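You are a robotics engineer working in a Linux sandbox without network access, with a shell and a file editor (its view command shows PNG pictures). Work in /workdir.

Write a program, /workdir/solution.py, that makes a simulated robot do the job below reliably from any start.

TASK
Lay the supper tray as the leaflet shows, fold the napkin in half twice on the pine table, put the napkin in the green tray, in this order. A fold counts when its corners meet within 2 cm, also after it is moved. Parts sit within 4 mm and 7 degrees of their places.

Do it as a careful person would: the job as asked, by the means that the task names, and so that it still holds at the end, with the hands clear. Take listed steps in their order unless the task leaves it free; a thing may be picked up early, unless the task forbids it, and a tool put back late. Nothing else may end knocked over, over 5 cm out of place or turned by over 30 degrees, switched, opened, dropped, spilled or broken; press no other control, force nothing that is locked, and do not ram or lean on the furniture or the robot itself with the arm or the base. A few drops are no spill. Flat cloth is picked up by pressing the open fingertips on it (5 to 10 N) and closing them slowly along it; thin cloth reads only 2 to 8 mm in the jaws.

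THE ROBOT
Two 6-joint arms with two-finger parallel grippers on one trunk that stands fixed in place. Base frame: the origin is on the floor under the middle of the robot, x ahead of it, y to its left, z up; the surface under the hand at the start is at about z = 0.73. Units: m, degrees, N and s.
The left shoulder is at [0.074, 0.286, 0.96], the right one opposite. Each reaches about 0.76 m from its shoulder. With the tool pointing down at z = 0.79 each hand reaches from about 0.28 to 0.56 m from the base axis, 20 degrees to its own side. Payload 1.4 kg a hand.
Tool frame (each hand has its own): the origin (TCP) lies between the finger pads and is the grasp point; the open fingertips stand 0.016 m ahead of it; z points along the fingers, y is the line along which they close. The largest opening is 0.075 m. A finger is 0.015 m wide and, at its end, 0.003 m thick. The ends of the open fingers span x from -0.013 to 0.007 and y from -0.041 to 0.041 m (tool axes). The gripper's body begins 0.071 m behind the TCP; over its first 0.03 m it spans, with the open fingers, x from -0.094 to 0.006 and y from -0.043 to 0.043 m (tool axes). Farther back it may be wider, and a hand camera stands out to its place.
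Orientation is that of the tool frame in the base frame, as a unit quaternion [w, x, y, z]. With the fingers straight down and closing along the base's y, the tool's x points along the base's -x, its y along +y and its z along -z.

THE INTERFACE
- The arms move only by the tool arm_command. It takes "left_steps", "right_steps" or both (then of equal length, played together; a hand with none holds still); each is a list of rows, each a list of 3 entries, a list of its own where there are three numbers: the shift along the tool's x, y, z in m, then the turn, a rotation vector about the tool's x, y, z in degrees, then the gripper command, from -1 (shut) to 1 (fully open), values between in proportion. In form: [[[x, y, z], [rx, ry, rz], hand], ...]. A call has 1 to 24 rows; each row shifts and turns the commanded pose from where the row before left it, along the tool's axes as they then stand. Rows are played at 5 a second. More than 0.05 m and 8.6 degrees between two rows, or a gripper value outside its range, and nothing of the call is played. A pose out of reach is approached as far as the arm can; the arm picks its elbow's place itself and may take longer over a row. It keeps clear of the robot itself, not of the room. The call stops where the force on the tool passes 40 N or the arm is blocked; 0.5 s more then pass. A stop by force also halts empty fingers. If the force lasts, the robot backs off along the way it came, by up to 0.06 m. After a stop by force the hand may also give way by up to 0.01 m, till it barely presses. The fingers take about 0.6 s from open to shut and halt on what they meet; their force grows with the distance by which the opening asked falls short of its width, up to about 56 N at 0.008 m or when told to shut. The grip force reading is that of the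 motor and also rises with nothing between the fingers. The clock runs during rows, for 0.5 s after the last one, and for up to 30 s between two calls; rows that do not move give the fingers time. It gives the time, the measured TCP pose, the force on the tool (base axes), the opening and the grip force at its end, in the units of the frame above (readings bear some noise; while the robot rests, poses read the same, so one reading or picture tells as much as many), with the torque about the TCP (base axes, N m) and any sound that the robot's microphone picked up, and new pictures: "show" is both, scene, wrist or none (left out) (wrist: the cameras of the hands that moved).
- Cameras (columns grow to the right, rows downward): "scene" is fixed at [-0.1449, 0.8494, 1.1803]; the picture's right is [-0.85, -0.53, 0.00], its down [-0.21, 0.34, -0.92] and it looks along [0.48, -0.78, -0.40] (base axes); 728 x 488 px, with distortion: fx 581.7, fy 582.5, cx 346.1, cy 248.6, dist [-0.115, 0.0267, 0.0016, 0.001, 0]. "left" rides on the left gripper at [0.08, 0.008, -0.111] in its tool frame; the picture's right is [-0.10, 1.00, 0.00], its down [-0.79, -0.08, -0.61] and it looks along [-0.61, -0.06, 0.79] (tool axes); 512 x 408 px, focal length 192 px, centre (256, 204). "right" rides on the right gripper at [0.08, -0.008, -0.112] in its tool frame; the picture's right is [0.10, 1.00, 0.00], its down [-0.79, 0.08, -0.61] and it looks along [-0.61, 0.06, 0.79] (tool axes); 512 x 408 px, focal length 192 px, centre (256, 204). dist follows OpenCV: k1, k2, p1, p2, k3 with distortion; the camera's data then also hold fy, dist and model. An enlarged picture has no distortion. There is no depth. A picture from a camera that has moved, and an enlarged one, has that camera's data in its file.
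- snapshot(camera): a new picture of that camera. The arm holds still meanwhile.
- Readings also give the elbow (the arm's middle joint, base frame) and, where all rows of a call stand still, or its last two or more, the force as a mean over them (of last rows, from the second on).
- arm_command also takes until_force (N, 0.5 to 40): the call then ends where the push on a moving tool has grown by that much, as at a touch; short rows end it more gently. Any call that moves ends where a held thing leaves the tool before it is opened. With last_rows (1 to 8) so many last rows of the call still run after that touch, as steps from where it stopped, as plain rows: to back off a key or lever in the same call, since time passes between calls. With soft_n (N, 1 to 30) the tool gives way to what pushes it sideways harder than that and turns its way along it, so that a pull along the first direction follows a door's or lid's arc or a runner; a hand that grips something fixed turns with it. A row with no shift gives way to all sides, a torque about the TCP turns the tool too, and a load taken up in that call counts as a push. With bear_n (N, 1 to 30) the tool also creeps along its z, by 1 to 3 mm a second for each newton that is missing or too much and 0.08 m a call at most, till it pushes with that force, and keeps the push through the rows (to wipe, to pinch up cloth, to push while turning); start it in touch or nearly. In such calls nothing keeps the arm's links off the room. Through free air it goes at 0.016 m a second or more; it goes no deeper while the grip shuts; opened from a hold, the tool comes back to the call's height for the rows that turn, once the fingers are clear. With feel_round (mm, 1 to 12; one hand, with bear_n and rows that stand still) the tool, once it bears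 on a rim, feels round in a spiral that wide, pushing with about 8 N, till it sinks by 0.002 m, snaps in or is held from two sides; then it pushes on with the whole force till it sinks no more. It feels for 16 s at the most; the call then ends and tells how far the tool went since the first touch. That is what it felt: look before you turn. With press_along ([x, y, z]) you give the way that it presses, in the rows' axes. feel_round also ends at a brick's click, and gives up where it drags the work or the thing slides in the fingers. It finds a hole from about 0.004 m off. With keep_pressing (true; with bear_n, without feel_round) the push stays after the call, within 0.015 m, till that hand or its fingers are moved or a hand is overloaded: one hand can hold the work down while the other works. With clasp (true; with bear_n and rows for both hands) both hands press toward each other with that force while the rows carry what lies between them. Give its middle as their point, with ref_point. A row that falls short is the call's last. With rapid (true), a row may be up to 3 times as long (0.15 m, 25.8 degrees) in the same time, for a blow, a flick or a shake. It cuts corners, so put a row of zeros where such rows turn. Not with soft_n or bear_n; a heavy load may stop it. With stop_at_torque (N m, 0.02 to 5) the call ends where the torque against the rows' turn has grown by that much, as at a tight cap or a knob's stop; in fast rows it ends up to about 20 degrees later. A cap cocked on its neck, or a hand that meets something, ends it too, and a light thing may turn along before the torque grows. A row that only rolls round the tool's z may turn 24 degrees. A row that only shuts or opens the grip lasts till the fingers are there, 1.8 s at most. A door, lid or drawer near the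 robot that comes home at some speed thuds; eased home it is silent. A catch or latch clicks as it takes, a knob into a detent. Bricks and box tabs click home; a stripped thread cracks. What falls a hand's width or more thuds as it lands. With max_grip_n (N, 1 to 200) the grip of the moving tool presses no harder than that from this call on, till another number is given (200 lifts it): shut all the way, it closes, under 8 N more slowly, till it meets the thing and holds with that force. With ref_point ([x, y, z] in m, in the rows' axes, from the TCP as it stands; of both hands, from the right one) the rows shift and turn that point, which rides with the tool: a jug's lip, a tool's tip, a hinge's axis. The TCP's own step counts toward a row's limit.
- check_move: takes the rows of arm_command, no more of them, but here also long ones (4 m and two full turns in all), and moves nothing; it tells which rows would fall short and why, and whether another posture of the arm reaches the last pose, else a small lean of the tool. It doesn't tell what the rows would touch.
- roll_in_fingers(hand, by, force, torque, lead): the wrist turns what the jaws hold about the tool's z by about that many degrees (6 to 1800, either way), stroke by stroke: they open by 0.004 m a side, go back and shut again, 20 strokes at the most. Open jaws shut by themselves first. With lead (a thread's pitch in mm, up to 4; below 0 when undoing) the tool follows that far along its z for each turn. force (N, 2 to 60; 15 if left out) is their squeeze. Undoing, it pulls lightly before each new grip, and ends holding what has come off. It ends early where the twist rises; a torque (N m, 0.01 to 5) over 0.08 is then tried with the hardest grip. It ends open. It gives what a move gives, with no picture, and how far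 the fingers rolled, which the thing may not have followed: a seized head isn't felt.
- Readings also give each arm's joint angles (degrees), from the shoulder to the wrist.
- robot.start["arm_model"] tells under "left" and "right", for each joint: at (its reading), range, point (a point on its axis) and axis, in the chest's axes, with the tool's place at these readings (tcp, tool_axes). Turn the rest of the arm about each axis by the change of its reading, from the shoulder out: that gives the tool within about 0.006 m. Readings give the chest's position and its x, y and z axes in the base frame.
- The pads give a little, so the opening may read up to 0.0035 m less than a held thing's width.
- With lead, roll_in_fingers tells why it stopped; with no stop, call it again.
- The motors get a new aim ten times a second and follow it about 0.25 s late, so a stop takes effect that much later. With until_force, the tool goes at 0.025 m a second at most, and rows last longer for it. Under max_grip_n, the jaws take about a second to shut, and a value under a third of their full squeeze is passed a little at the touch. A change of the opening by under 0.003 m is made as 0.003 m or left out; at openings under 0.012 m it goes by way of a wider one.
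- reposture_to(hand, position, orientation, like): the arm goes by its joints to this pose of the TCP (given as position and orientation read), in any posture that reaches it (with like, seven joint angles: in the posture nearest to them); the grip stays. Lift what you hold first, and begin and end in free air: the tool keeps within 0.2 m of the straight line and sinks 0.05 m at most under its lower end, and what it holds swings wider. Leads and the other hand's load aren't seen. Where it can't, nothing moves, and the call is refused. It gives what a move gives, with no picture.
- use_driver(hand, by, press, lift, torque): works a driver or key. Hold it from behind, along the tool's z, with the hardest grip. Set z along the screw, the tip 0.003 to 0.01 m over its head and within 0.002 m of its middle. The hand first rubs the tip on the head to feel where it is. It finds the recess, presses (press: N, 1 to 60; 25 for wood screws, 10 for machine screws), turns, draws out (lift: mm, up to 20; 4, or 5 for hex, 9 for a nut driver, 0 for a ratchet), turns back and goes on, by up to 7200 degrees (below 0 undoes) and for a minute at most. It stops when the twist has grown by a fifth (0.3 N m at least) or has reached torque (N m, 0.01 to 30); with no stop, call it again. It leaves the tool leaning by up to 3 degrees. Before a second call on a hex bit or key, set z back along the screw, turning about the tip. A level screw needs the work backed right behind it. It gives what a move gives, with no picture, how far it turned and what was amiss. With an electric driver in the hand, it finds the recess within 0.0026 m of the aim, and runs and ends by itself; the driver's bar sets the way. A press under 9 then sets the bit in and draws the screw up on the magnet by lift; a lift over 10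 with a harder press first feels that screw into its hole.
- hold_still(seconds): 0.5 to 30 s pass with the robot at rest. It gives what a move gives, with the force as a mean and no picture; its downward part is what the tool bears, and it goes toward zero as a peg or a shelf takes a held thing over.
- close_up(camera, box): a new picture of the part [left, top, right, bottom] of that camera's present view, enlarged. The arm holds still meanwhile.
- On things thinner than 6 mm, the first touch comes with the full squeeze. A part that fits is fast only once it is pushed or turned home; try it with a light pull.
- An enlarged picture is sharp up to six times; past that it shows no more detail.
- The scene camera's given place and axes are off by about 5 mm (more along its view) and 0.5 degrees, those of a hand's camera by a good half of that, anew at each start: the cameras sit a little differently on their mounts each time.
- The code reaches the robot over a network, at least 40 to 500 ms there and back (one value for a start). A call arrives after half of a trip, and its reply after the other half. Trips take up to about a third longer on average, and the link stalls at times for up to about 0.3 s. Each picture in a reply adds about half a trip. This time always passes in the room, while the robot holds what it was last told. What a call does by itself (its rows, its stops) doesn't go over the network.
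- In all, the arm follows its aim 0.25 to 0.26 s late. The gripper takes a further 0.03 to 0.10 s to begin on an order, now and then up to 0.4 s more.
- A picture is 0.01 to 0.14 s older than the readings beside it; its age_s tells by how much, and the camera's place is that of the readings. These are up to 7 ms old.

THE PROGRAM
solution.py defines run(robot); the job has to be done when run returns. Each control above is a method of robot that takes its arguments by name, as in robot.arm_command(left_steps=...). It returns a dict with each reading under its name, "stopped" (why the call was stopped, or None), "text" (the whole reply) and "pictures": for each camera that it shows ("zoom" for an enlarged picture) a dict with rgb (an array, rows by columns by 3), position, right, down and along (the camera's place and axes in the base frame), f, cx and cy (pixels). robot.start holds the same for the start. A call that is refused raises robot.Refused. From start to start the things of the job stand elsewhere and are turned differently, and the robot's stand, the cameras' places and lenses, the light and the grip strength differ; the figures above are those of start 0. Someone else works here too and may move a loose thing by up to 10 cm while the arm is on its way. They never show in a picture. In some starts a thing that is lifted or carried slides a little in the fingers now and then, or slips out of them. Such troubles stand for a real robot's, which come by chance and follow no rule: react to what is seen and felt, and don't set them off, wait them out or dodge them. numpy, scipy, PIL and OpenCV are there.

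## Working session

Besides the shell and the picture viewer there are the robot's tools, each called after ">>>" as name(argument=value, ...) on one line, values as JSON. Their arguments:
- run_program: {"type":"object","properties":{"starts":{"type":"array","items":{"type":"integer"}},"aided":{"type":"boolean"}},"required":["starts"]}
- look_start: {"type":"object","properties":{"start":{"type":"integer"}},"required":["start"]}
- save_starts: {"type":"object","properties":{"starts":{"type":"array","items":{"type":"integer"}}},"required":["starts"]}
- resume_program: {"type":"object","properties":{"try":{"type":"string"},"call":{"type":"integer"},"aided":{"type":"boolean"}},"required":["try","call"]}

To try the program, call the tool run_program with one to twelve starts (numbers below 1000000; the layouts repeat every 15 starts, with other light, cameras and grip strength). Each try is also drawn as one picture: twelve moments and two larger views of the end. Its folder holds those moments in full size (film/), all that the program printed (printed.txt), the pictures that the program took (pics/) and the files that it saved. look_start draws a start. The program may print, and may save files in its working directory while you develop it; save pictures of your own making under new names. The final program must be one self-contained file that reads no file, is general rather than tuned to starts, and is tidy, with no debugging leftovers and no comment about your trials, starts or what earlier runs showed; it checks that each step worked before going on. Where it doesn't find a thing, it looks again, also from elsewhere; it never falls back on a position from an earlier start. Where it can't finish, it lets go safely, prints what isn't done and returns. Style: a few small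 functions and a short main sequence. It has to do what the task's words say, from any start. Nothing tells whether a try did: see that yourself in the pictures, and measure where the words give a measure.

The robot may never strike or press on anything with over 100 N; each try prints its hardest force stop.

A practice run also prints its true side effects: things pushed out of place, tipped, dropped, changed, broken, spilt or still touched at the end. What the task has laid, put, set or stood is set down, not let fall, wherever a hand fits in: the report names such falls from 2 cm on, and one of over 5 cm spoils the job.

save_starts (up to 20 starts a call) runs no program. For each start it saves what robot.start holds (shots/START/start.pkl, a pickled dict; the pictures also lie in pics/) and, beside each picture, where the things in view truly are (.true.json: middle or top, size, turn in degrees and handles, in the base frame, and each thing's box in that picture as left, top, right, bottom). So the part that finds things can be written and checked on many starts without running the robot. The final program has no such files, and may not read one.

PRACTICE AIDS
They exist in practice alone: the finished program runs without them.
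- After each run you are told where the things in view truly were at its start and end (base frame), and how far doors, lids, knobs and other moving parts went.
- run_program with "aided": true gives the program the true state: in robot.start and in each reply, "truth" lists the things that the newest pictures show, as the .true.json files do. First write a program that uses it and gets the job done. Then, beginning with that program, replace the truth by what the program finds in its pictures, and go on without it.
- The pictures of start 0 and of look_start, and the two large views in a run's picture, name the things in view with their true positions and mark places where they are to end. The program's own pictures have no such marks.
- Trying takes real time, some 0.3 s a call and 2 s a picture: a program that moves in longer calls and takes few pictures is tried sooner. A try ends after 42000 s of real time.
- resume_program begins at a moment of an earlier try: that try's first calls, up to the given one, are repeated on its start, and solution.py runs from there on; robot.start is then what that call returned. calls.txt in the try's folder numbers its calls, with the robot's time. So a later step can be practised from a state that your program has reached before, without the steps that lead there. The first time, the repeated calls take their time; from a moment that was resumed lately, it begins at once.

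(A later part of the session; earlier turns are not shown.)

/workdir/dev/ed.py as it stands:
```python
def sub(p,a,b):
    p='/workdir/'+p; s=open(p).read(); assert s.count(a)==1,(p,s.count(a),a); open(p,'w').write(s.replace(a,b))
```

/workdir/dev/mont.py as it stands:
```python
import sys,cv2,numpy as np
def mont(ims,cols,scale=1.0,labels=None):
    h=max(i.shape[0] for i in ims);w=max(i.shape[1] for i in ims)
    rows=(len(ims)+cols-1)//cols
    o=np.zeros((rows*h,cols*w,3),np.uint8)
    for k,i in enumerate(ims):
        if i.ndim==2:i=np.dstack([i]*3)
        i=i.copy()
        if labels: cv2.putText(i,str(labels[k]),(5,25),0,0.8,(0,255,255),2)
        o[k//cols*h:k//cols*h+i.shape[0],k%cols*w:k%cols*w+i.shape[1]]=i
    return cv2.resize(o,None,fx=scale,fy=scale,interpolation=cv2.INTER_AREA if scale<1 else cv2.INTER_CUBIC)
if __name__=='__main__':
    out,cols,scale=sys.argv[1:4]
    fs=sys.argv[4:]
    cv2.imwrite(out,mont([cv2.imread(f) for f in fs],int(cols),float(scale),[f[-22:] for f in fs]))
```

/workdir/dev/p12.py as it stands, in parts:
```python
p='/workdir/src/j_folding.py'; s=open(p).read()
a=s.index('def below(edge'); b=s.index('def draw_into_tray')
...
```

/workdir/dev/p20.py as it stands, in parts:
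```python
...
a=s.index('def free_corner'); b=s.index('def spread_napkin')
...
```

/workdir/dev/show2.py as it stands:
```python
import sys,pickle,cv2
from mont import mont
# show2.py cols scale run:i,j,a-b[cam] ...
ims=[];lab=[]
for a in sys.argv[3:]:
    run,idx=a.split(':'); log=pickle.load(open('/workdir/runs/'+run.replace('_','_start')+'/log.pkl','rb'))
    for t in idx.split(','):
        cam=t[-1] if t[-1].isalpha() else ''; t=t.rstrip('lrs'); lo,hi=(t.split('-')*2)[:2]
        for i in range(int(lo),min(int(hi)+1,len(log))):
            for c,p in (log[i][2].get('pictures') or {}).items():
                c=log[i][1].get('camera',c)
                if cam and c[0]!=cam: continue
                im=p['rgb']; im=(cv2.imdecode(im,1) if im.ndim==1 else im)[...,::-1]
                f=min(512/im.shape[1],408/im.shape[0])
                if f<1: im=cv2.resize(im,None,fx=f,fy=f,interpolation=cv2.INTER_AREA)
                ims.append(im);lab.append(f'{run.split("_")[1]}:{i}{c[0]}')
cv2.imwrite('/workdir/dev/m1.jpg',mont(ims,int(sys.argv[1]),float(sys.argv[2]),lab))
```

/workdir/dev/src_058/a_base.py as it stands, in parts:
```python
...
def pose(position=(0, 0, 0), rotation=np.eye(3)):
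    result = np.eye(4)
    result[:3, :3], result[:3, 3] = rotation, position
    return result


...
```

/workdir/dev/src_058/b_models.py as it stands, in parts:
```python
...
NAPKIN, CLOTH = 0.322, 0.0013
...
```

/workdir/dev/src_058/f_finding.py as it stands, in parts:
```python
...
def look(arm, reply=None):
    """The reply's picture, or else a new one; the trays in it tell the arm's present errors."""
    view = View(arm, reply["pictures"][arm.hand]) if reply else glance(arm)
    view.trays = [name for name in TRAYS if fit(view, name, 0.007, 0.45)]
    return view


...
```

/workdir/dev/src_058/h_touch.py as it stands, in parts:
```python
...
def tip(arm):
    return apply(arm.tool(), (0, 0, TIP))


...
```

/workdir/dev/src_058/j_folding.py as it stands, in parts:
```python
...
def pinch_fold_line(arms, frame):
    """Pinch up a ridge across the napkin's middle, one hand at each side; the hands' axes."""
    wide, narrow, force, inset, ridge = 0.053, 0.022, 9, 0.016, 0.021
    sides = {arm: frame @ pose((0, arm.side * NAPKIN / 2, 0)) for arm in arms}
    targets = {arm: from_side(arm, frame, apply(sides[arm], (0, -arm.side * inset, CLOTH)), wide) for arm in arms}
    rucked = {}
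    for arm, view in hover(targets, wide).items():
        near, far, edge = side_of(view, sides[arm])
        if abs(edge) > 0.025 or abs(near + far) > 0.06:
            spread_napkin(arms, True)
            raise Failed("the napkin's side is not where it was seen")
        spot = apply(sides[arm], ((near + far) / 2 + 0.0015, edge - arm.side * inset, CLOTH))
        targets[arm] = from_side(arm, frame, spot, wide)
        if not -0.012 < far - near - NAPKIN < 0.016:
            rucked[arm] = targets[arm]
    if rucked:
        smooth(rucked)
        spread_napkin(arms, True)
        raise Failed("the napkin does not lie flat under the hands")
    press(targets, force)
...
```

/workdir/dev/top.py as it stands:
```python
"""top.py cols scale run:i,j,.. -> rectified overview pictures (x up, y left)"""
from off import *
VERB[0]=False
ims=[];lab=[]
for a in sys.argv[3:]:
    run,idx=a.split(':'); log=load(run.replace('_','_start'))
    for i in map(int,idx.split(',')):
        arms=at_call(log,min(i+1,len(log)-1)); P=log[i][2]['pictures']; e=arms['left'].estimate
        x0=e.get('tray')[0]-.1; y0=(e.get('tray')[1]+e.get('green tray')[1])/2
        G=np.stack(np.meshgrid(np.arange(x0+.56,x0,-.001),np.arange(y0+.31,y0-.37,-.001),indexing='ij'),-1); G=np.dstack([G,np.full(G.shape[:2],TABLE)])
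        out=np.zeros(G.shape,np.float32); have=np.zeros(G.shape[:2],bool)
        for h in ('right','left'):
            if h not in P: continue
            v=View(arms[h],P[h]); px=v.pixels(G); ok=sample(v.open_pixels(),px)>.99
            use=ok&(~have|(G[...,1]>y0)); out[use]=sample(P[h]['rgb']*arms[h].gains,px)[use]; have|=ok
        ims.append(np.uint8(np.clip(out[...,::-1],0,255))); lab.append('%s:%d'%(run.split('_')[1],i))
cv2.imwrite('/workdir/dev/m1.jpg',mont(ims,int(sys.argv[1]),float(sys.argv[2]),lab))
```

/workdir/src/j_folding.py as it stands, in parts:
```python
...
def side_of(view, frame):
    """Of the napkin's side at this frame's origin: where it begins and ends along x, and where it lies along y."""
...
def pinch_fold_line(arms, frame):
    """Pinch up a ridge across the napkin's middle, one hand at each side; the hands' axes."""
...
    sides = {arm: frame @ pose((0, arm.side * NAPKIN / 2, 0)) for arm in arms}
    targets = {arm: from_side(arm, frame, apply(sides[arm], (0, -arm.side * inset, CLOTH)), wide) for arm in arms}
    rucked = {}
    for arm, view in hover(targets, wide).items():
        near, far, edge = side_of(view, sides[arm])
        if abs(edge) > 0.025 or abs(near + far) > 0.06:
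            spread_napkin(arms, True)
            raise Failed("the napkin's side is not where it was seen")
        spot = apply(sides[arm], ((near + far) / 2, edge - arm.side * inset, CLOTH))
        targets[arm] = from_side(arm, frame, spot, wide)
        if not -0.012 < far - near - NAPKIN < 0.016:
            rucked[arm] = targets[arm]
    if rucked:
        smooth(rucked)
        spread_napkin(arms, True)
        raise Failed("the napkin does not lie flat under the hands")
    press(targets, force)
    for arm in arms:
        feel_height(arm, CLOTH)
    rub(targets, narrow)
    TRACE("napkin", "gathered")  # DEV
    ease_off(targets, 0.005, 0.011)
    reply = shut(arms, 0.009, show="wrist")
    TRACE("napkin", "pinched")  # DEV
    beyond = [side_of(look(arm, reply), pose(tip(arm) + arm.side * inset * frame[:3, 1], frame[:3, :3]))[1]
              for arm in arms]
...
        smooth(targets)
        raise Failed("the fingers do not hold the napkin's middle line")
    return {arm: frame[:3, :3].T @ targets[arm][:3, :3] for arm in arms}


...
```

>>> run_program(starts=[195,210,198,213,202,187,203,218,206,208,223,209], aided=true)

```text
start 195: the program ran to its end; ended at 149 s after 49 calls; force stops 0; side effects: none; picture: runs/069_start195/film.png
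truly, at the start (base frame, m): rice bowl middle [0.555, -0.229, 0.757], turned 175.0 degrees; relish dish middle [0.62, -0.396, 0.743], turned 120.0 degrees; tea cup middle [0.498, -0.352, 0.759], turned 41.0 degrees; long chopstick middle [0.271, 0.068, 0.747], turned 75.0 degrees; long chopstick middle [0.308, 0.058, 0.747], turned 75.0 degrees; napkin middle [0.53, 0.02, 0.73], its own corners [[0.693, -0.151, 0.731], [0.698, 0.172, 0.731], [0.376, 0.184, 0.731], [0.37, -0.138, 0.731]], 100% lying open; pine table top [0.598, -0.01, 0.73], turned 90.0 degrees; basket top [0.486, 0.309, 0.735], turned -77.0 degrees; chopstick stand middle [0.29, 0.063, 0.736], turned -105.0 degrees; supper tray middle [0.333, -0.285, 0.742], turned -90.0 degrees; green tray middle [0.486, 0.309, 0.745], turned -77.0 degrees
truly, at the end (base frame, m): rice bowl middle [0.555, -0.229, 0.757], turned 175.0 degrees; relish dish middle [0.62, -0.396, 0.743], turned 120.0 degrees; tea cup middle [0.498, -0.352, 0.759], turned 41.0 degrees; long chopstick middle [0.271, 0.068, 0.747], turned 75.0 degrees; long chopstick middle [0.308, 0.058, 0.747], turned 75.0 degrees; napkin middle [0.519, 0.011, 0.731], its own corners [[0.68, -0.159, 0.731], [0.686, 0.164, 0.731], [0.366, 0.174, 0.731], [0.365, -0.146, 0.731]], 100% lying open; pine table top [0.598, -0.01, 0.73], turned 90.0 degrees; basket top [0.486, 0.309, 0.735], turned -77.0 degrees; chopstick stand middle [0.29, 0.063, 0.736], turned -105.0 degrees; supper tray middle [0.333, -0.285, 0.742], turned -90.0 degrees; green tray middle [0.486, 0.309, 0.745], turned -77.0 degrees

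start 210: the program ran to its end; ended at 122 s after 44 calls; force stops 0; side effects: none; picture: runs/069_start210/film.png
truly, at the start (base frame, m): rice bowl middle [0.555, -0.229, 0.757], turned 175.0 degrees; relish dish middle [0.62, -0.396, 0.743], turned 120.0 degrees; tea cup middle [0.498, -0.352, 0.759], turned 41.0 degrees; long chopstick middle [0.271, 0.068, 0.747], turned 75.0 degrees; long chopstick middle [0.308, 0.058, 0.747], turned 75.0 degrees; napkin middle [0.53, 0.02, 0.73], its own corners [[0.693, -0.151, 0.731], [0.698, 0.172, 0.731], [0.376, 0.184, 0.731], [0.37, -0.138, 0.731]], 100% lying open; pine table top [0.598, -0.01, 0.73], turned 90.0 degrees; basket top [0.486, 0.309, 0.735], turned -77.0 degrees; chopstick stand middle [0.29, 0.063, 0.736], turned -105.0 degrees; supper tray middle [0.333, -0.285, 0.742], turned -90.0 degrees; green tray middle [0.486, 0.309, 0.745], turned -77.0 degrees
truly, at the end (base frame, m): rice bowl middle [0.555, -0.229, 0.757], turned 175.0 degrees; relish dish middle [0.62, -0.396, 0.743], turned 120.0 degrees; tea cup middle [0.498, -0.352, 0.759], turned 41.0 degrees; long chopstick middle [0.271, 0.068, 0.747], turned 75.0 degrees; long chopstick middle [0.308, 0.058, 0.747], turned 75.0 degrees; napkin middle [0.551, 0.016, 0.731], its own corners [[0.713, -0.151, 0.731], [0.716, 0.172, 0.731], [0.395, 0.176, 0.731], [0.397, -0.146, 0.731]], 100% lying open; pine table top [0.598, -0.01, 0.73], turned 90.0 degrees; basket top [0.486, 0.309, 0.735], turned -77.0 degrees; chopstick stand middle [0.29, 0.063, 0.736], turned -105.0 degrees; supper tray middle [0.333, -0.285, 0.742], turned -90.0 degrees; green tray middle [0.486, 0.309, 0.745], turned -77.0 degrees

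start 198: the program ran to its end; ended at 156 s after 62 calls; force stops 0; side effects: none; picture: runs/069_start198/film.png
truly, at the start (base frame, m): rice bowl middle [0.502, -0.192, 0.757], turned 67.0 degrees; relish dish middle [0.44, -0.312, 0.743], turned 60.0 degrees; tea cup middle [0.56, -0.415, 0.759], turned -74.0 degrees; long chopstick middle [0.233, 0.084, 0.747], turned 101.0 degrees; long chopstick middle [0.271, 0.092, 0.747], turned 101.0 degrees; napkin middle [0.417, 0.042, 0.732], its own corners [[0.544, -0.156, 0.731], [0.61, 0.159, 0.731], [0.3, 0.223, 0.751], [0.233, -0.076, 0.731]], 100% lying open; pine table top [0.548, -0.01, 0.73], turned 90.0 degrees; basket top [0.363, 0.327, 0.735], turned -91.0 degrees; chopstick stand middle [0.252, 0.088, 0.736], turned -79.0 degrees; supper tray middle [0.283, -0.285, 0.742], turned -90.0 degrees; green tray middle [0.363, 0.327, 0.745], turned -91.0 degrees
truly, at the end (base frame, m): rice bowl middle [0.502, -0.192, 0.757], turned 67.0 degrees; tea cup middle [0.56, -0.415, 0.759], turned -74.0 degrees; long chopstick middle [0.233, 0.084, 0.747], turned 101.0 degrees; long chopstick middle [0.271, 0.092, 0.747], turned 101.0 degrees; napkin middle [0.466, 0.039, 0.732], its own corners [[0.619, -0.13, 0.731], [0.618, 0.19, 0.732], [0.322, 0.2, 0.731], [0.318, -0.119, 0.731]], 95% lying open; pine table top [0.548, -0.01, 0.73], turned 90.0 degrees; basket top [0.363, 0.327, 0.735], turned -91.0 degrees; green tray middle [0.363, 0.327, 0.745], turned -91.0 degrees; supper tray leaflet middle [0.801, -0.145, 0.863], turned -81.0 degrees; chopstick stand middle [0.252, 0.088, 0.736], turned -79.0 degrees; supper tray middle [0.283, -0.285, 0.742], turned -90.0 degrees

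start 213: the program ran to its end; ended at 162 s after 62 calls; force stops 0; side effects: none; picture: runs/069_start213/film.png
truly, at the start (base frame, m): rice bowl middle [0.502, -0.192, 0.757], turned 67.0 degrees; relish dish middle [0.44, -0.312, 0.743], turned 60.0 degrees; tea cup middle [0.56, -0.415, 0.759], turned -74.0 degrees; long chopstick middle [0.233, 0.084, 0.747], turned 101.0 degrees; long chopstick middle [0.271, 0.092, 0.747], turned 101.0 degrees; napkin middle [0.417, 0.042, 0.732], its own corners [[0.544, -0.157, 0.731], [0.61, 0.159, 0.731], [0.3, 0.223, 0.751], [0.233, -0.076, 0.731]], 100% lying open; pine table top [0.548, -0.01, 0.73], turned 90.0 degrees; basket top [0.363, 0.327, 0.735], turned -92.0 degrees; chopstick stand middle [0.252, 0.088, 0.736], turned -79.0 degrees; supper tray middle [0.283, -0.285, 0.742], turned -90.0 degrees; green tray middle [0.363, 0.327, 0.745], turned -92.0 degrees
truly, at the end (base frame, m): rice bowl middle [0.502, -0.192, 0.757], turned 67.0 degrees; long chopstick middle [0.233, 0.084, 0.747], turned 101.0 degrees; long chopstick middle [0.271, 0.092, 0.747], turned 101.0 degrees; napkin middle [0.469, 0.037, 0.732], its own corners [[0.626, -0.127, 0.731], [0.613, 0.194, 0.732], [0.322, 0.195, 0.731], [0.334, -0.127, 0.731]], 94% lying open; pine table top [0.548, -0.01, 0.73], turned 90.0 degrees; basket top [0.363, 0.327, 0.735], turned -92.0 degrees; green tray middle [0.363, 0.327, 0.745], turned -92.0 degrees; supper tray leaflet middle [0.8, -0.145, 0.863], turned -81.0 degrees; chopstick stand middle [0.252, 0.088, 0.736], turned -79.0 degrees; supper tray middle [0.283, -0.285, 0.742], turned -90.0 degrees

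start 202: the program ran to its end; ended at 181 s after 61 calls; force stops 0; side effects: none; picture: runs/069_start202/film.png
truly, at the start (base frame, m): rice bowl middle [0.62, -0.2, 0.757], turned -170.0 degrees; relish dish middle [0.544, -0.357, 0.743], turned 109.0 degrees; tea cup middle [0.695, -0.385, 0.759], turned 22.0 degrees; long chopstick middle [0.29, 0.008, 0.747], turned 87.0 degrees; long chopstick middle [0.328, 0.005, 0.747], turned 87.0 degrees; napkin middle [0.507, 0.036, 0.731], its own corners [[0.673, -0.132, 0.731], [0.672, 0.191, 0.731], [0.351, 0.195, 0.735], [0.35, -0.124, 0.731]], 100% lying open; pine table top [0.648, -0.01, 0.73], turned 90.0 degrees; basket top [0.482, 0.301, 0.735], turned -89.0 degrees; chopstick stand middle [0.309, 0.006, 0.736], turned -93.0 degrees; supper tray middle [0.383, -0.285, 0.742], turned -90.0 degrees; green tray middle [0.482, 0.301, 0.745], turned -89.0 degrees
truly, at the end (base frame, m): rice bowl middle [0.62, -0.2, 0.757], turned -170.0 degrees; relish dish middle [0.544, -0.357, 0.743], turned 109.0 degrees; tea cup middle [0.695, -0.385, 0.759], turned 22.0 degrees; long chopstick middle [0.29, 0.008, 0.747], turned 87.0 degrees; long chopstick middle [0.328, 0.005, 0.747], turned 87.0 degrees; napkin middle [0.507, 0.019, 0.731], its own corners [[0.651, -0.154, 0.731], [0.669, 0.167, 0.731], [0.377, 0.185, 0.731], [0.349, -0.133, 0.731]], 96% lying open; pine table top [0.648, -0.01, 0.73], turned 90.0 degrees; basket top [0.482, 0.301, 0.735], turned -89.0 degrees; chopstick stand middle [0.309, 0.006, 0.736], turned -93.0 degrees; green tray middle [0.482, 0.301, 0.745], turned -89.0 degrees; supper tray middle [0.383, -0.285, 0.742], turned -90.0 degrees; supper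 tray leaflet middle [0.9, -0.092, 0.863], turned -88.0 degrees

start 187: the program ran to its end; ended at 184 s after 62 calls; force stops 0; side effects: none; picture: runs/069_start187/film.png
truly, at the start (base frame, m): rice bowl middle [0.62, -0.2, 0.757], turned -170.0 degrees; relish dish middle [0.544, -0.357, 0.743], turned 109.0 degrees; tea cup middle [0.695, -0.385, 0.759], turned 22.0 degrees; long chopstick middle [0.29, 0.008, 0.747], turned 87.0 degrees; long chopstick middle [0.328, 0.005, 0.747], turned 87.0 degrees; napkin middle [0.507, 0.036, 0.731], its own corners [[0.673, -0.132, 0.731], [0.672, 0.191, 0.731], [0.351, 0.195, 0.735], [0.35, -0.124, 0.731]], 100% lying open; pine table top [0.648, -0.01, 0.73], turned 90.0 degrees; basket top [0.482, 0.301, 0.735], turned -89.0 degrees; chopstick stand middle [0.309, 0.006, 0.736], turned -93.0 degrees; supper tray middle [0.383, -0.285, 0.742], turned -90.0 degrees; green tray middle [0.482, 0.301, 0.745], turned -89.0 degrees
truly, at the end (base frame, m): rice bowl middle [0.62, -0.2, 0.757], turned -170.0 degrees; relish dish middle [0.544, -0.357, 0.743], turned 109.0 degrees; tea cup middle [0.695, -0.385, 0.759], turned 22.0 degrees; long chopstick middle [0.29, 0.008, 0.747], turned 87.0 degrees; long chopstick middle [0.328, 0.005, 0.747], turned 87.0 degrees; napkin middle [0.503, 0.015, 0.732], its own corners [[0.638, -0.162, 0.731], [0.675, 0.153, 0.731], [0.384, 0.185, 0.731], [0.344, -0.133, 0.731]], 94% lying open; pine table top [0.648, -0.01, 0.73], turned 90.0 degrees; basket top [0.482, 0.301, 0.735], turned -89.0 degrees; chopstick stand middle [0.309, 0.006, 0.736], turned -93.0 degrees; green tray middle [0.482, 0.301, 0.745], turned -89.0 degrees; supper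 tray middle [0.383, -0.285, 0.742], turned -90.0 degrees; supper tray leaflet middle [0.9, -0.092, 0.863], turned -88.0 degrees

start 203: the program ran to its end; ended at 151 s after 62 calls; force stops 0; side effects: none; picture: runs/069_start203/film.png
truly, at the start (base frame, m): rice bowl middle [0.533, -0.195, 0.757], turned -135.0 degrees; relish dish middle [0.445, -0.322, 0.743], turned 145.0 degrees; tea cup middle [0.55, -0.338, 0.759], turned -26.0 degrees; long chopstick middle [0.235, 0.055, 0.747], turned 88.0 degrees; long chopstick middle [0.273, 0.053, 0.747], turned 88.0 degrees; napkin middle [0.487, 0.024, 0.731], its own corners [[0.653, -0.145, 0.731], [0.654, 0.178, 0.731], [0.331, 0.186, 0.731], [0.33, -0.137, 0.731]], 100% lying open; pine table top [0.548, -0.01, 0.73], turned 90.0 degrees; basket top [0.354, 0.319, 0.735], turned -100.0 degrees; chopstick stand middle [0.254, 0.054, 0.736], turned -92.0 degrees; supper tray middle [0.283, -0.285, 0.742], turned -90.0 degrees; green tray middle [0.354, 0.319, 0.745], turned -100.0 degrees
truly, at the end (base frame, m): rice bowl middle [0.533, -0.195, 0.757], turned -135.0 degrees; tea cup middle [0.55, -0.338, 0.759], turned -26.0 degrees; long chopstick middle [0.235, 0.055, 0.747], turned 88.0 degrees; long chopstick middle [0.273, 0.053, 0.747], turned 88.0 degrees; napkin middle [0.456, 0.017, 0.732], its own corners [[0.6, -0.153, 0.731], [0.611, 0.166, 0.732], [0.315, 0.181, 0.731], [0.313, -0.141, 0.731]], 94% lying open; pine table top [0.548, -0.01, 0.73], turned 90.0 degrees; basket top [0.354, 0.319, 0.735], turned -100.0 degrees; supper tray leaflet middle [0.761, -0.09, 0.863], turned -81.0 degrees; green tray middle [0.354, 0.319, 0.745], turned -100.0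 degrees; chopstick stand middle [0.254, 0.054, 0.736], turned -92.0 degrees; supper tray middle [0.283, -0.285, 0.742], turned -90.0 degrees

start 218: the program ran to its end; ended at 161 s after 61 calls; force stops 0; side effects: none; picture: runs/069_start218/film.png
truly, at the start (base frame, m): rice bowl middle [0.533, -0.195, 0.757], turned -135.0 degrees; relish dish middle [0.445, -0.322, 0.743], turned 145.0 degrees; tea cup middle [0.55, -0.338, 0.759], turned -26.0 degrees; long chopstick middle [0.235, 0.055, 0.747], turned 88.0 degrees; long chopstick middle [0.273, 0.053, 0.747], turned 88.0 degrees; napkin middle [0.487, 0.024, 0.731], its own corners [[0.653, -0.145, 0.731], [0.654, 0.178, 0.731], [0.331, 0.186, 0.731], [0.33, -0.137, 0.731]], 100% lying open; pine table top [0.548, -0.01, 0.73], turned 90.0 degrees; basket top [0.354, 0.319, 0.735], turned -100.0 degrees; supper tray middle [0.283, -0.285, 0.742], turned -90.0 degrees; chopstick stand middle [0.254, 0.054, 0.736], turned -92.0 degrees; green tray middle [0.354, 0.319, 0.745], turned -100.0 degrees
truly, at the end (base frame, m): rice bowl middle [0.533, -0.195, 0.757], turned -135.0 degrees; tea cup middle [0.55, -0.338, 0.759], turned -26.0 degrees; long chopstick middle [0.235, 0.055, 0.747], turned 88.0 degrees; long chopstick middle [0.273, 0.053, 0.747], turned 88.0 degrees; napkin middle [0.464, 0.021, 0.732], its own corners [[0.621, -0.146, 0.731], [0.61, 0.177, 0.731], [0.32, 0.183, 0.731], [0.318, -0.139, 0.731]], 96% lying open; pine table top [0.548, -0.01, 0.73], turned 90.0 degrees; basket top [0.354, 0.319, 0.735], turned -100.0 degrees; supper tray leaflet middle [0.761, -0.09, 0.863], turned -81.0 degrees; green tray middle [0.354, 0.319, 0.745], turned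 -100.0 degrees; chopstick stand middle [0.254, 0.054, 0.736], turned -92.0 degrees; supper tray middle [0.283, -0.285, 0.742], turned -90.0 degrees

start 206: the program ran to its end; ended at 197 s after 67 calls; force stops 0; side effects: none; picture: runs/069_start206/film.png
truly, at the start (base frame, m): rice bowl middle [0.57, -0.18, 0.757], turned -69.0 degrees; relish dish middle [0.514, -0.416, 0.743], turned 4.0 degrees; tea cup middle [0.516, -0.33, 0.759], turned -162.0 degrees; long chopstick middle [0.223, 0.01, 0.747], turned 101.0 degrees; long chopstick middle [0.26, 0.017, 0.747], turned 101.0 degrees; napkin middle [0.452, 0.048, 0.73], its own corners [[0.608, -0.129, 0.731], [0.627, 0.193, 0.731], [0.305, 0.218, 0.731], [0.286, -0.104, 0.731]], 100% lying open; pine table top [0.548, -0.01, 0.73], turned 90.0 degrees; basket top [0.296, 0.334, 0.735], turned -92.0 degrees; chopstick stand middle [0.242, 0.013, 0.736], turned -79.0 degrees; supper tray middle [0.283, -0.285, 0.742], turned -90.0 degrees; green tray middle [0.296, 0.334, 0.745], turned -92.0 degrees
truly, at the end (base frame, m): rice bowl middle [0.57, -0.18, 0.757], turned -69.0 degrees; relish dish middle [0.514, -0.416, 0.743], turned 4.0 degrees; tea cup middle [0.516, -0.33, 0.759], turned -162.0 degrees; long chopstick middle [0.223, 0.01, 0.747], turned 101.0 degrees; long chopstick middle [0.26, 0.017, 0.747], turned 101.0 degrees; napkin middle [0.456, 0.048, 0.732], its own corners [[0.599, -0.121, 0.731], [0.606, 0.195, 0.732], [0.314, 0.211, 0.731], [0.316, -0.112, 0.731]], 92% lying open; pine table top [0.548, -0.01, 0.73], turned 90.0 degrees; basket top [0.296, 0.334, 0.735], turned -92.0 degrees; green tray middle [0.296, 0.334, 0.745], turned -92.0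 degrees; supper tray leaflet middle [0.816, -0.092, 0.863], turned -92.0 degrees; chopstick stand middle [0.242, 0.013, 0.736], turned -79.0 degrees; supper tray middle [0.283, -0.285, 0.742], turned -90.0 degrees

start 208: the program ran to its end; ended at 167 s after 62 calls; force stops 0; side effects: none; picture: runs/069_start208/film.png
truly, at the start (base frame, m): rice bowl middle [0.527, -0.175, 0.757], turned 95.0 degrees; relish dish middle [0.569, -0.304, 0.743], turned 71.0 degrees; tea cup middle [0.519, -0.417, 0.759], turned -30.0 degrees; long chopstick middle [0.225, 0.083, 0.747], turned 114.0 degrees; long chopstick middle [0.26, 0.098, 0.747], turned 114.0 degrees; napkin middle [0.453, 0.034, 0.731], its own corners [[0.646, -0.102, 0.731], [0.589, 0.216, 0.731], [0.271, 0.164, 0.731], [0.328, -0.147, 0.741]], 100% lying open; pine table top [0.548, -0.01, 0.73], turned 90.0 degrees; basket top [0.353, 0.321, 0.735], turned -91.0 degrees; chopstick stand middle [0.242, 0.091, 0.736], turned -66.0 degrees; supper tray middle [0.283, -0.285, 0.742], turned -90.0 degrees; green tray middle [0.353, 0.321, 0.745], turned -91.0 degrees
truly, at the end (base frame, m): rice bowl middle [0.521, -0.186, 0.757], turned 107.0 degrees; relish dish middle [0.569, -0.304, 0.743], turned 71.0 degrees; tea cup middle [0.519, -0.417, 0.759], turned -30.0 degrees; long chopstick middle [0.225, 0.083, 0.747], turned 114.0 degrees; long chopstick middle [0.26, 0.098, 0.747], turned 114.0 degrees; napkin middle [0.476, 0.031, 0.732], its own corners [[0.636, -0.129, 0.731], [0.618, 0.193, 0.731], [0.327, 0.185, 0.731], [0.346, -0.136, 0.731]], 94% lying open; pine table top [0.548, -0.01, 0.73], turned 90.0 degrees; basket top [0.353, 0.321, 0.735],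 turned -91.0 degrees; supper tray leaflet middle [0.79, -0.188, 0.863], turned -101.0 degrees; green tray middle [0.353, 0.321, 0.745], turned -91.0 degrees; supper tray middle [0.283, -0.285, 0.742], turned -90.0 degrees; chopstick stand middle [0.242, 0.091, 0.736], turned -66.0 degrees

start 223: the program ran to its end; ended at 169 s after 61 calls; force stops 0; side effects: none; picture: runs/069_start223/film.png
truly, at the start (base frame, m): rice bowl middle [0.527, -0.175, 0.757], turned 95.0 degrees; relish dish middle [0.569, -0.304, 0.743], turned 71.0 degrees; tea cup middle [0.52, -0.417, 0.759], turned -30.0 degrees; long chopstick middle [0.225, 0.083, 0.747], turned 114.0 degrees; long chopstick middle [0.26, 0.098, 0.747], turned 114.0 degrees; napkin middle [0.453, 0.034, 0.731], its own corners [[0.646, -0.102, 0.731], [0.589, 0.216, 0.731], [0.271, 0.164, 0.731], [0.328, -0.147, 0.741]], 100% lying open; pine table top [0.548, -0.01, 0.73], turned 90.0 degrees; basket top [0.353, 0.321, 0.735], turned -91.0 degrees; chopstick stand middle [0.242, 0.091, 0.736], turned -66.0 degrees; supper tray middle [0.283, -0.285, 0.742], turned -90.0 degrees; green tray middle [0.353, 0.321, 0.745], turned -91.0 degrees
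truly, at the end (base frame, m): rice bowl middle [0.521, -0.183, 0.757], turned 109.0 degrees; tea cup middle [0.52, -0.417, 0.759], turned -30.0 degrees; long chopstick middle [0.225, 0.083, 0.747], turned 114.0 degrees; long chopstick middle [0.26, 0.098, 0.747], turned 114.0 degrees; napkin middle [0.476, 0.027, 0.732], its own corners [[0.635, -0.135, 0.731], [0.616, 0.185, 0.732], [0.327, 0.184, 0.731], [0.34, -0.139, 0.731]], 94% lying open; pine table top [0.548, -0.01, 0.73], turned 90.0 degrees; basket top [0.353, 0.321, 0.735], turned -91.0 degrees; green tray middle [0.353, 0.321, 0.745], turned -91.0 degrees; supper tray leaflet middle [0.79, -0.188, 0.863], turned -100.0 degrees; supper tray middle [0.283, -0.285, 0.742], turned -90.0 degrees; chopstick stand middle [0.242, 0.091, 0.736], turned -66.0 degrees

start 209: the program ran to its end; ended at 188 s after 70 calls; force stops 0; side effects: none; picture: runs/069_start209/film.png
truly, at the start (base frame, m): rice bowl middle [0.632, -0.486, 0.757], turned 58.0 degrees; relish dish middle [0.623, -0.267, 0.743], turned 57.0 degrees; tea cup middle [0.487, -0.494, 0.759], turned -146.0 degrees; long chopstick middle [0.266, -0.039, 0.747], turned 115.0 degrees; long chopstick middle [0.301, -0.023, 0.747], turned 115.0 degrees; napkin middle [0.518, -0.054, 0.731], its own corners [[0.684, -0.222, 0.731], [0.684, 0.1, 0.731], [0.365, 0.099, 0.753], [0.362, -0.216, 0.731]], 100% lying open; pine table top [0.598, -0.11, 0.73], turned 90.0 degrees; basket top [0.373, 0.207, 0.735], turned -82.0 degrees; chopstick stand middle [0.284, -0.031, 0.736], turned -65.0 degrees; supper tray middle [0.333, -0.385, 0.742], turned -90.0 degrees; green tray middle [0.373, 0.207, 0.745], turned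 -82.0 degrees
truly, at the end (base frame, m): rice bowl middle [0.632, -0.486, 0.757], turned 58.0 degrees; relish dish middle [0.624, -0.27, 0.743], turned 58.0 degrees; tea cup middle [0.487, -0.494, 0.759], turned -146.0 degrees; long chopstick middle [0.266, -0.039, 0.747], turned 115.0 degrees; long chopstick middle [0.301, -0.023, 0.747], turned 115.0 degrees; napkin middle [0.521, -0.076, 0.732], its own corners [[0.667, -0.247, 0.731], [0.673, 0.074, 0.731], [0.381, 0.089, 0.731], [0.372, -0.233, 0.731]], 93% lying open; pine table top [0.598, -0.11, 0.73], turned 90.0 degrees; basket top [0.373, 0.207, 0.735], turned -82.0 degrees; supper tray leaflet middle [0.845, -0.208, 0.863], turned -87.0 degrees; green tray middle [0.373, 0.207, 0.745], turned -82.0 degrees; supper tray middle [0.333, -0.385, 0.742], turned -90.0 degrees; chopstick stand middle [0.284, -0.031, 0.736], turned -65.0 degrees
```

```bash
cd /workdir/runs && for d in 069_start*; do grep PINCH $d/out.txt | sed "s/^PINCH/${d#069_start}/"; done | awk '$2=="w"{print}' | sort -k3,3n -k5,5n -k1,1n -s | cut -d'|' -f1; grep -h "PINCH failed" 069*/out.txt
```

```text
198 w 46 off -9 drift 0.5 l line -80 o 1.7 far -25 near -17 w 318 
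198 w 46 off -9 drift 0.3 r line -80 o 0.0 far -25 near -9 w 316 
203 w 46 off -9 drift -0.0 l line 80 o 2.0 far -3 near -29 w 320 
203 w 46 off -9 drift -2.1 r line 80 o 1.6 far -97 near -29 w 314 
203 w 46 off -7 drift -1.1 l line -80 o 1.6 far -32 near -16 w 312 
203 w 46 off -7 drift 0.4 r line -80 o 1.6 far -27 near -12 w 318 
198 w 46 off -5 drift 0.7 l line 80 o 1.7 far -19 near -19 w 319 
198 w 46 off -5 drift 0.6 r line 80 o 1.7 far -21 near -25 w 312 
202 w 46 off -5 drift -0.1 l line 0 o 1.3 far -8 near -28 w 320 
202 w 46 off -5 drift 0.9 r line 0 o 1.8 far -23 near -17 w 320 
202 w 46 off 5 drift -1.0 l line 80 o 1.8 far -19 near -191 w 319 
202 w 46 off 5 drift 0.8 r line 80 o 1.6 far 91 near -124 w 196 
203 w 46 off 5 drift -0.4 l line 0 o 1.6 far -21 near -17 w 318 
203 w 46 off 5 drift -0.1 r line 0 o 1.6 far -23 near -19 w 322 
198 w 46 off 7 drift 1.5 l line 0 o 1.7 far -21 near -18 w 320 
198 w 46 off 7 drift 1.4 r line 0 o 1.7 far -22 near -15 w 318 
202 w 46 off 9 drift 0.5 l line -80 o 1.8 far -36 near 0 w 316 
202 w 46 off 9 drift 0.1 r line -80 o 1.8 far -43 near 1 w 316 
208 w 50 off -9 drift 1.2 l line 0 o 1.6 far -3 near -33 w 318 
208 w 50 off -9 drift -0.3 r line 0 o 2.0 far -7 near -33 w 323 
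213 w 50 off -9 drift -0.6 l line -80 o 1.5 far -14 near -30 w 318 
213 w 50 off -9 drift -0.5 r line -80 o 1.5 far -31 near -17 w 316 
218 w 50 off -9 drift -0.4 l line 80 o 1.8 far -1 near -35 w 318 
218 w 50 off -9 drift -2.1 r line 80 o 1.8 far -7 near -40 w 314 
187 w 50 off -7 drift -2.9 l line 80 o 1.7 far -2 near -41 w 313 
187 w 50 off -7 drift 1.3 r line 80 o 1.7 far 107 near -145 w 181 
206 w 50 off -7 drift -0.4 l line 80 o 1.8 far -20 near -26 w 316 
206 w 50 off -7 drift -1.0 r line 80 o 1.8 far -22 near -30 w 312 
209 w 50 off -7 drift -0.1 l line 80 o 1.8 far -17 near -27 w 278 
209 w 50 off -7 drift 2.1 r line 80 o 1.8 far -91 near -24 w 319 
218 w 50 off -7 drift -0.4 l line -80 o 1.8 far -34 near -16 w 316 
218 w 50 off -7 drift 0.6 r line -80 o 1.8 far -27 near -17 w 318 
223 w 50 off -7 drift 0.8 l line 80 o 1.6 far -17 near -21 w 320 
223 w 50 off -7 drift -2.4 r line 80 o 1.6 far -3 near -37 w 316 
187 w 50 off -5 drift 0.9 l line -80 o 1.7 far -26 near -18 w 320 
187 w 50 off -5 drift 0.2 r line -80 o 1.7 far -27 near -17 w 318 
195 w 50 off -5 drift -0.1 l line -80 o 1.9 far -27 near -17 w 320 
195 w 50 off -5 drift -0.7 r line -80 o 1.9 far -28 near -17 w 318 
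206 w 50 off -5 drift 1.0 l line -80 o 1.8 far -27 near -17 w 318 
206 w 50 off -5 drift 1.4 r line -80 o 1.8 far -32 near -15 w 318 
209 w 50 off -5 drift -1.4 l line -80 o 1.8 far -29 near -16 w 317 
209 w 50 off -5 drift -0.2 r line -80 o 1.8 far -25 near -17 w 317 
210 w 50 off -5 drift 0.4 l line -80 o 1.7 far -28 near -16 w 318 
210 w 50 off -5 drift -2.0 r line -80 o 1.7 far -32 near -18 w 320 
213 w 50 off -5 drift -0.9 l line 80 o 1.5 far -19 near -21 w 320 
213 w 50 off -5 drift -1.6 r line 80 o 1.5 far -6 near -38 w 306 
223 w 50 off -5 drift 0.5 l line -80 o 1.6 far -26 near -18 w 320 
223 w 50 off -5 drift 0.8 r line -80 o 1.8 far -27 near -17 w 304 
218 w 50 off 5 drift -0.1 l line 0 o 1.8 far -19 near -17 w 320 
218 w 50 off 5 drift 0.8 r line 0 o 1.8 far -21 near -19 w 322 
208 w 50 off 7 drift -0.7 l line -80 o 1.6 far -28 near -16 w 318 
208 w 50 off 7 drift -0.8 r line -80 o 1.6 far -29 near -18 w 316 
213 w 50 off 7 drift -0.6 l line 0 o 1.5 far -19 near -18 w 320 
213 w 50 off 7 drift 0.6 r line 0 o 1.5 far -23 near -16 w 318 
187 w 50 off 9 drift 0.1 l line 0 o 1.7 far -34 near -2 w 320 
187 w 50 off 9 drift 0.4 r line 0 o 1.7 far -40 near -4 w 320 
195 w 50 off 9 drift -0.2 l line 0 o 1.9 far -39 near -1 w 322 
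195 w 50 off 9 drift 2.9 r line 0 o 1.9 far -38 near -1 w 322 
206 w 50 off 9 drift -1.2 l line 0 o 1.8 far -37 near -4 w 316 
206 w 50 off 9 drift -0.5 r line 0 o 1.8 far -20 near -17 w 323 
208 w 50 off 9 drift 1.7 l line 80 o 1.6 far -35 near -3 w 312 
208 w 50 off 9 drift 1.4 r line 80 o 2.0 far -21 near -264 w 314 
209 w 50 off 9 drift 1.8 l line 0 o 1.8 far -34 near 2 w 320 
209 w 50 off 9 drift 2.8 r line 0 o 1.8 far -37 near -1 w 322 
210 w 50 off 9 drift 0.3 l line 0 o 1.7 far -17 near -9 w 324 
210 w 50 off 9 drift 0.9 r line 0 o 1.7 far -39 near -3 w 323 
223 w 50 off 9 drift -0.4 l line 0 o 1.6 far -37 near -1 w 319 
223 w 50 off 9 drift 0.2 r line 0 o 1.8 far -38 near -2 w 319 
PINCH failed the napkin is out of reach
PINCH failed the napkin is out of reach
```

```bash
cd /workdir
cat > dev/p21.py <<'EOF'
from ed import sub
f='src/j_folding.py'
sub(f,"wide, narrow, force, inset, ridge = 0.053, 0.022, 9, 0.016, 0.021","wide, narrow, force, inset, ridge = 0.049, 0.018, 9, 0.016, 0.021")
sub(f,"((near + far) / 2 + 0.0015, edge","((near + far) / 2, edge")
sub(f,"""    beyond = [side_of(look(arm, reply), pose(tip(arm) + arm.side * inset * frame[:3, 1], frame[:3, :3]))[1]
              for arm in arms]
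    if np.abs(NAPKIN / 2 - ridge - np.array(beyond)).max() > 0.008 or not all(0.0004 < a.opening < 0.004 for a in arms):
""","""    beyond = [side_of(look(arm, reply), pose(tip(arm) + arm.side * inset * frame[:3, 1], frame[:3, :3]))[1]
              for arm in arms]
    if np.ptp([*beyond, NAPKIN / 2 - ridge]) > 0.0095 or not all(0.0004 < arm.opening < 0.004 for arm in arms):
""")
EOF
cat dev/ed.py; PYTHONPATH=dev python3 dev/p21.py; grep -n "np.ptp" src/j_folding.py; for s in 230 244; do awk '/napkin FOLD1/{f=1} f{print} /napkin FOLD2/{if(f)exit}' runs/058_start$s/out.txt | grep -v '^   fit' | sed -n '/napkin pressed/,$p' | cut -c1-190; done
```

```text
def sub(p,a,b):
    p='/workdir/'+p; s=open(p).read(); assert s.count(a)==1,(p,s.count(a),a); open(p,'w').write(s.replace(a,b))
63:    if np.ptp([*beyond, NAPKIN / 2 - ridge]) > 0.0095 or not all(0.0004 < arm.opening < 0.004 for arm in arms):
  napkin pressed [[0.686, -0.306, 0.732], [0.625, 0.012, 0.732], [0.621, 0.019, 0.731], [0.681, -0.298, 0.731]] 0.742 0.54
   reaching right 1 1
#329 t=499.2 {'show': 'wrist'}  r7 [ 0.542 -0.014  0.792] F[-0.6, 0.2, 0.3] o=51.8 g=0
   NOTE ends [-261.    1.]
#330 t=500.7 {'max_grip_n': 200}  r2 [ 0.544 -0.012  0.769] F[0.5, -0.4, 0.3] o=51.8 g=0
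   NOTE above [-0. -1.  2.]
#331 t=503.0   r6 [ 0.542 -0.012  0.747] F[-3.8, -2.6, 10.4] o=51.6 g=0
   drift press [-3. -1.  2.][0.  0.3 0.2]
#332 close_up {'camera': 'right', 'box': [126, 70, 386, 278]}
#333 t=506.0   r7 [ 0.545 -0.016  0.748] F[2.0, 2.1, 7.8] o=20.4 g=0
   drift ease [-0.5  2.9  0.1][ 0.6 -0.   0.2]
#334 t=507.7   r4 [ 0.544 -0.018  0.75 ] F[0.0, -0.7, -0.1] o=20.4 g=0
#335 close_up {'camera': 'right', 'box': [126, 70, 386, 278]}
#336 t=509.4   r1 [ 0.543 -0.019  0.751] F[-1.4, -0.4, -0.2] o=20.4 g=0
   steer [-0.4 -1.  -1.8]
#337 t=511.8   r3 [ 0.543 -0.019  0.75 ] F[4.2, 2.7, 0.0] o=2.6 g=56
   HELD [2.6] [5.0]
#338 close_up {'camera': 'right', 'box': [126, 70, 386, 278]}
#339 snapshot {'camera': 'right'}
  napkin scooped [[0.685, -0.291, 0.732], [0.607, 0.023, 0.731], [0.604, 0.025, 0.731], [0.679, -0.288, 0.731]] 0.75 0.5
   reaching right 0 1
   reaching right 0 1
   reaching right 0 1
   reaching right 0 1
   reaching right 0 1
#340 t=518.7   r24 [ 0.587 -0.233  0.788] F[-0.2, -0.4, -0.2] o=2.6 g=56
#341 t=520.0 {'show': 'wrist'}  r1 [ 0.592 -0.232  0.793] F[-3.1, -0.3, -0.4] o=2.6 g=56
   NOTE ends [ 10. 180.]
   reaching right 0 1
   reaching right 0 1
#342 t=522.4   r6 [ 0.601 -0.268  0.769] F[3.7, 0.4, -0.4] o=2.6 g=56
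  napkin down [[0.686, -0.295, 0.731], [0.652, -0.215, 0.756], [0.652, -0.214, 0.745], [0.679, -0.288, 0.731]] 0.777 0.26
   reaching right 0 1
#343 t=523.8   r2 [ 0.597 -0.27   0.758] F[0.3, -0.2, 0.5] o=15.6 g=0
   reaching right 0 1
   reaching right 0 1
   reaching right 0 1
#344 t=527.7   r15 [ 0.596 -0.284  0.836] F[-5.2, 0.7, -1.2] o=15.6 g=0
#345 close_up {'camera': 'scene', 'box': [260, 177, 387, 262]}
#346 t=531.7 {'show': 'wrist'}  l12 [0.365 0.161 1.026] F[-1.3, 1.2, -0.3] o=74.6 g=0 r12 [ 0.361 -0.144  1.025] F[0.0, -0.9, -1.1] o=74.9 g=0
   corners [[680, -171], [507, -211], [541, -363], [705, -328]] [1, 1, 1, 1]
  napkin seen [[0.694, -0.332, 0.731], [0.67, -0.272, 0.762], [0.666, -0.261, 0.745], [0.686, -0.324, 0.731]] 0.762 0.26
  napkin FOLD2 [[0.694, -0.332, 0.731], [0.67, -0.272, 0.762], [0.666, -0.261, 0.745], [0.686, -0.324, 0.731]] 0.762 0.26
  napkin pressed [[0.663, -0.292, 0.731], [0.6, 0.025, 0.732], [0.592, 0.024, 0.731], [0.657, -0.284, 0.731]] 0.744 0.53
   reaching right 0 1
#405 t=637.7 {'show': 'wrist'}  r7 [0.518 0.017 0.804] F[0.6, 0.2, 0.3] o=51.9 g=0
   NOTE ends [-258.   -1.]
#406 t=639.3 {'max_grip_n': 200}  r2 [0.522 0.018 0.779] F[4.2, 2.0, -1.6] o=51.9 g=0
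   NOTE above [ 2. -1. -2.]
#407 t=641.2   r6 [0.521 0.02  0.759] F[0.6, 0.0, 7.6] o=51.9 g=0
   drift press [1.5 0.8 0.9][0.3 0.2 0.1]
#408 close_up {'camera': 'right', 'box': [126, 70, 386, 278]}
#409 t=644.1   r7 [0.522 0.014 0.759] F[-0.2, 0.0, 5.0] o=22.3 g=0
   drift ease [-0.   2.6 -0.1][0.6 0.1 0.1]
#410 t=645.6   r4 [0.521 0.011 0.764] F[1.5, 1.2, 0.0] o=22.0 g=0
#411 close_up {'camera': 'right', 'box': [126, 70, 386, 278]}
#412 t=648.4   r3 [0.524 0.01  0.766] F[1.4, 0.9, 1.0] o=2.0 g=46
   HELD [2.0] [9.4]
#413 close_up {'camera': 'right', 'box': [126, 70, 386, 278]}
#414 snapshot {'camera': 'right'}
  napkin scooped [[0.661, -0.282, 0.731], [0.586, 0.022, 0.758], [0.595, 0.03, 0.732], [0.656, -0.275, 0.731]] 0.758 0.52
#415 t=650.5   r2 [0.522 0.009 0.763] F[0.2, 0.2, -0.2] o=21.7 g=0
#416 t=652.1   r4 [0.521 0.005 0.805] F[-1.8, -1.2, 0.5] o=22.0 g=0
#417 t=653.8 {'show': 'wrist'}  r5 [0.52  0.014 0.807] F[1.2, 1.5, -0.3] o=51.9 g=0
   NOTE ends [-257.    9.]
#418 t=655.2 {'max_grip_n': 200}  r2 [0.521 0.025 0.789] F[2.3, 1.1, 0.4] o=51.9 g=0
   NOTE above [ 3. -3.  6.]
#419 t=657.1   r6 [0.519 0.026 0.76 ] F[1.3, 1.6, 6.4] o=51.9 g=0
   drift press [ 1.1 -2.  -0.2][-0.1 -0.  -0.1]
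#420 close_up {'camera': 'right', 'box': [126, 70, 386, 278]}
#421 t=659.6   r7 [0.52  0.018 0.759] F[-0.8, -0.7, 5.1] o=20.9 g=0
   drift ease [-0.   1.2 -0.3][ 0.3 -0.   0.1]
#422 t=661.1   r4 [0.52  0.016 0.763] F[-0.2, 0.5, 0.1] o=21.2 g=0
#423 close_up {'camera': 'right', 'box': [126, 70, 386, 278]}
#424 t=662.3   r1 [0.519 0.015 0.763] F[-0.8, -0.5, 0.7] o=21.2 g=0
   steer [-1.  -1.2 -2.1]
#425 t=664.0   r3 [0.52  0.015 0.766] F[-0.9, -0.1, 0.3] o=2.0 g=51
   HELD [2.0] [7.9]
#426 close_up {'camera': 'right', 'box': [126, 70, 386, 278]}
#427 snapshot {'camera': 'right'}
  napkin scooped [[0.659, -0.273, 0.732], [0.587, 0.025, 0.764], [0.58, 0.037, 0.734], [0.653, -0.269, 0.731]] 0.764 0.5
   reaching right 0 1
   reaching right 0 1
   reaching right 0 1
   reaching right 0 1
   reaching right 0 1
#428 t=670.2   r24 [ 0.567 -0.213  0.799] F[-0.3, -0.3, 0.9] o=2.0 g=52
#429 t=671.4 {'show': 'wrist'}  r2 [ 0.567 -0.213  0.799] F[-1.2, 0.8, -0.4] o=2.0 g=51
   NOTE ends [ 15. 186.]
   reaching right 0 1
   reaching right 0 1
#430 t=673.3   r5 [ 0.574 -0.243  0.782] F[-4.4, -1.0, 1.3] o=2.0 g=51
  napkin down [[0.66, -0.274, 0.732], [0.602, -0.197, 0.77], [0.595, -0.194, 0.737], [0.653, -0.269, 0.731]] 0.781 0.25
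   reaching right 0 1
#431 t=674.5   r2 [ 0.572 -0.247  0.772] F[-0.2, 0.2, 0.6] o=16.2 g=0
   reaching right 0 1
   reaching right 0 1
   reaching right 0 1
#432 t=678.4   r15 [ 0.573 -0.26   0.85 ] F[-2.9, -1.1, -0.8] o=16.2 g=0
#433 close_up {'camera': 'scene', 'box': [247, 182, 375, 267]}
#434 t=681.7 {'show': 'wrist'}  l11 [0.36  0.106 1.034] F[-1.1, 0.0, -0.6] o=74.5 g=0 r11 [ 0.363 -0.172  1.034] F[0.6, -0.4, 0.8] o=75.1 g=0
   corners [[650, -116], [480, -149], [524, -324], [657, -273]] [1, 1, 1, 1]
  napkin seen [[0.66, -0.274, 0.732], [0.59, -0.223, 0.765], [0.597, -0.196, 0.745], [0.653, -0.269, 0.731]] 0.765 0.27
  napkin FOLD2 [[0.66, -0.274, 0.732], [0.59, -0.223, 0.765], [0.597, -0.196, 0.745], [0.653, -0.269, 0.731]] 0.765 0.27
```

```bash
cd /workdir/dev && python3 show2.py 4 0.75 058_230:335,338,341,345 058_244:423,426,429,433 && cp m1.jpg m2.jpg && python3 top.py 2 0.8 058_230:346 058_244:434
```

```text
(no output)
```

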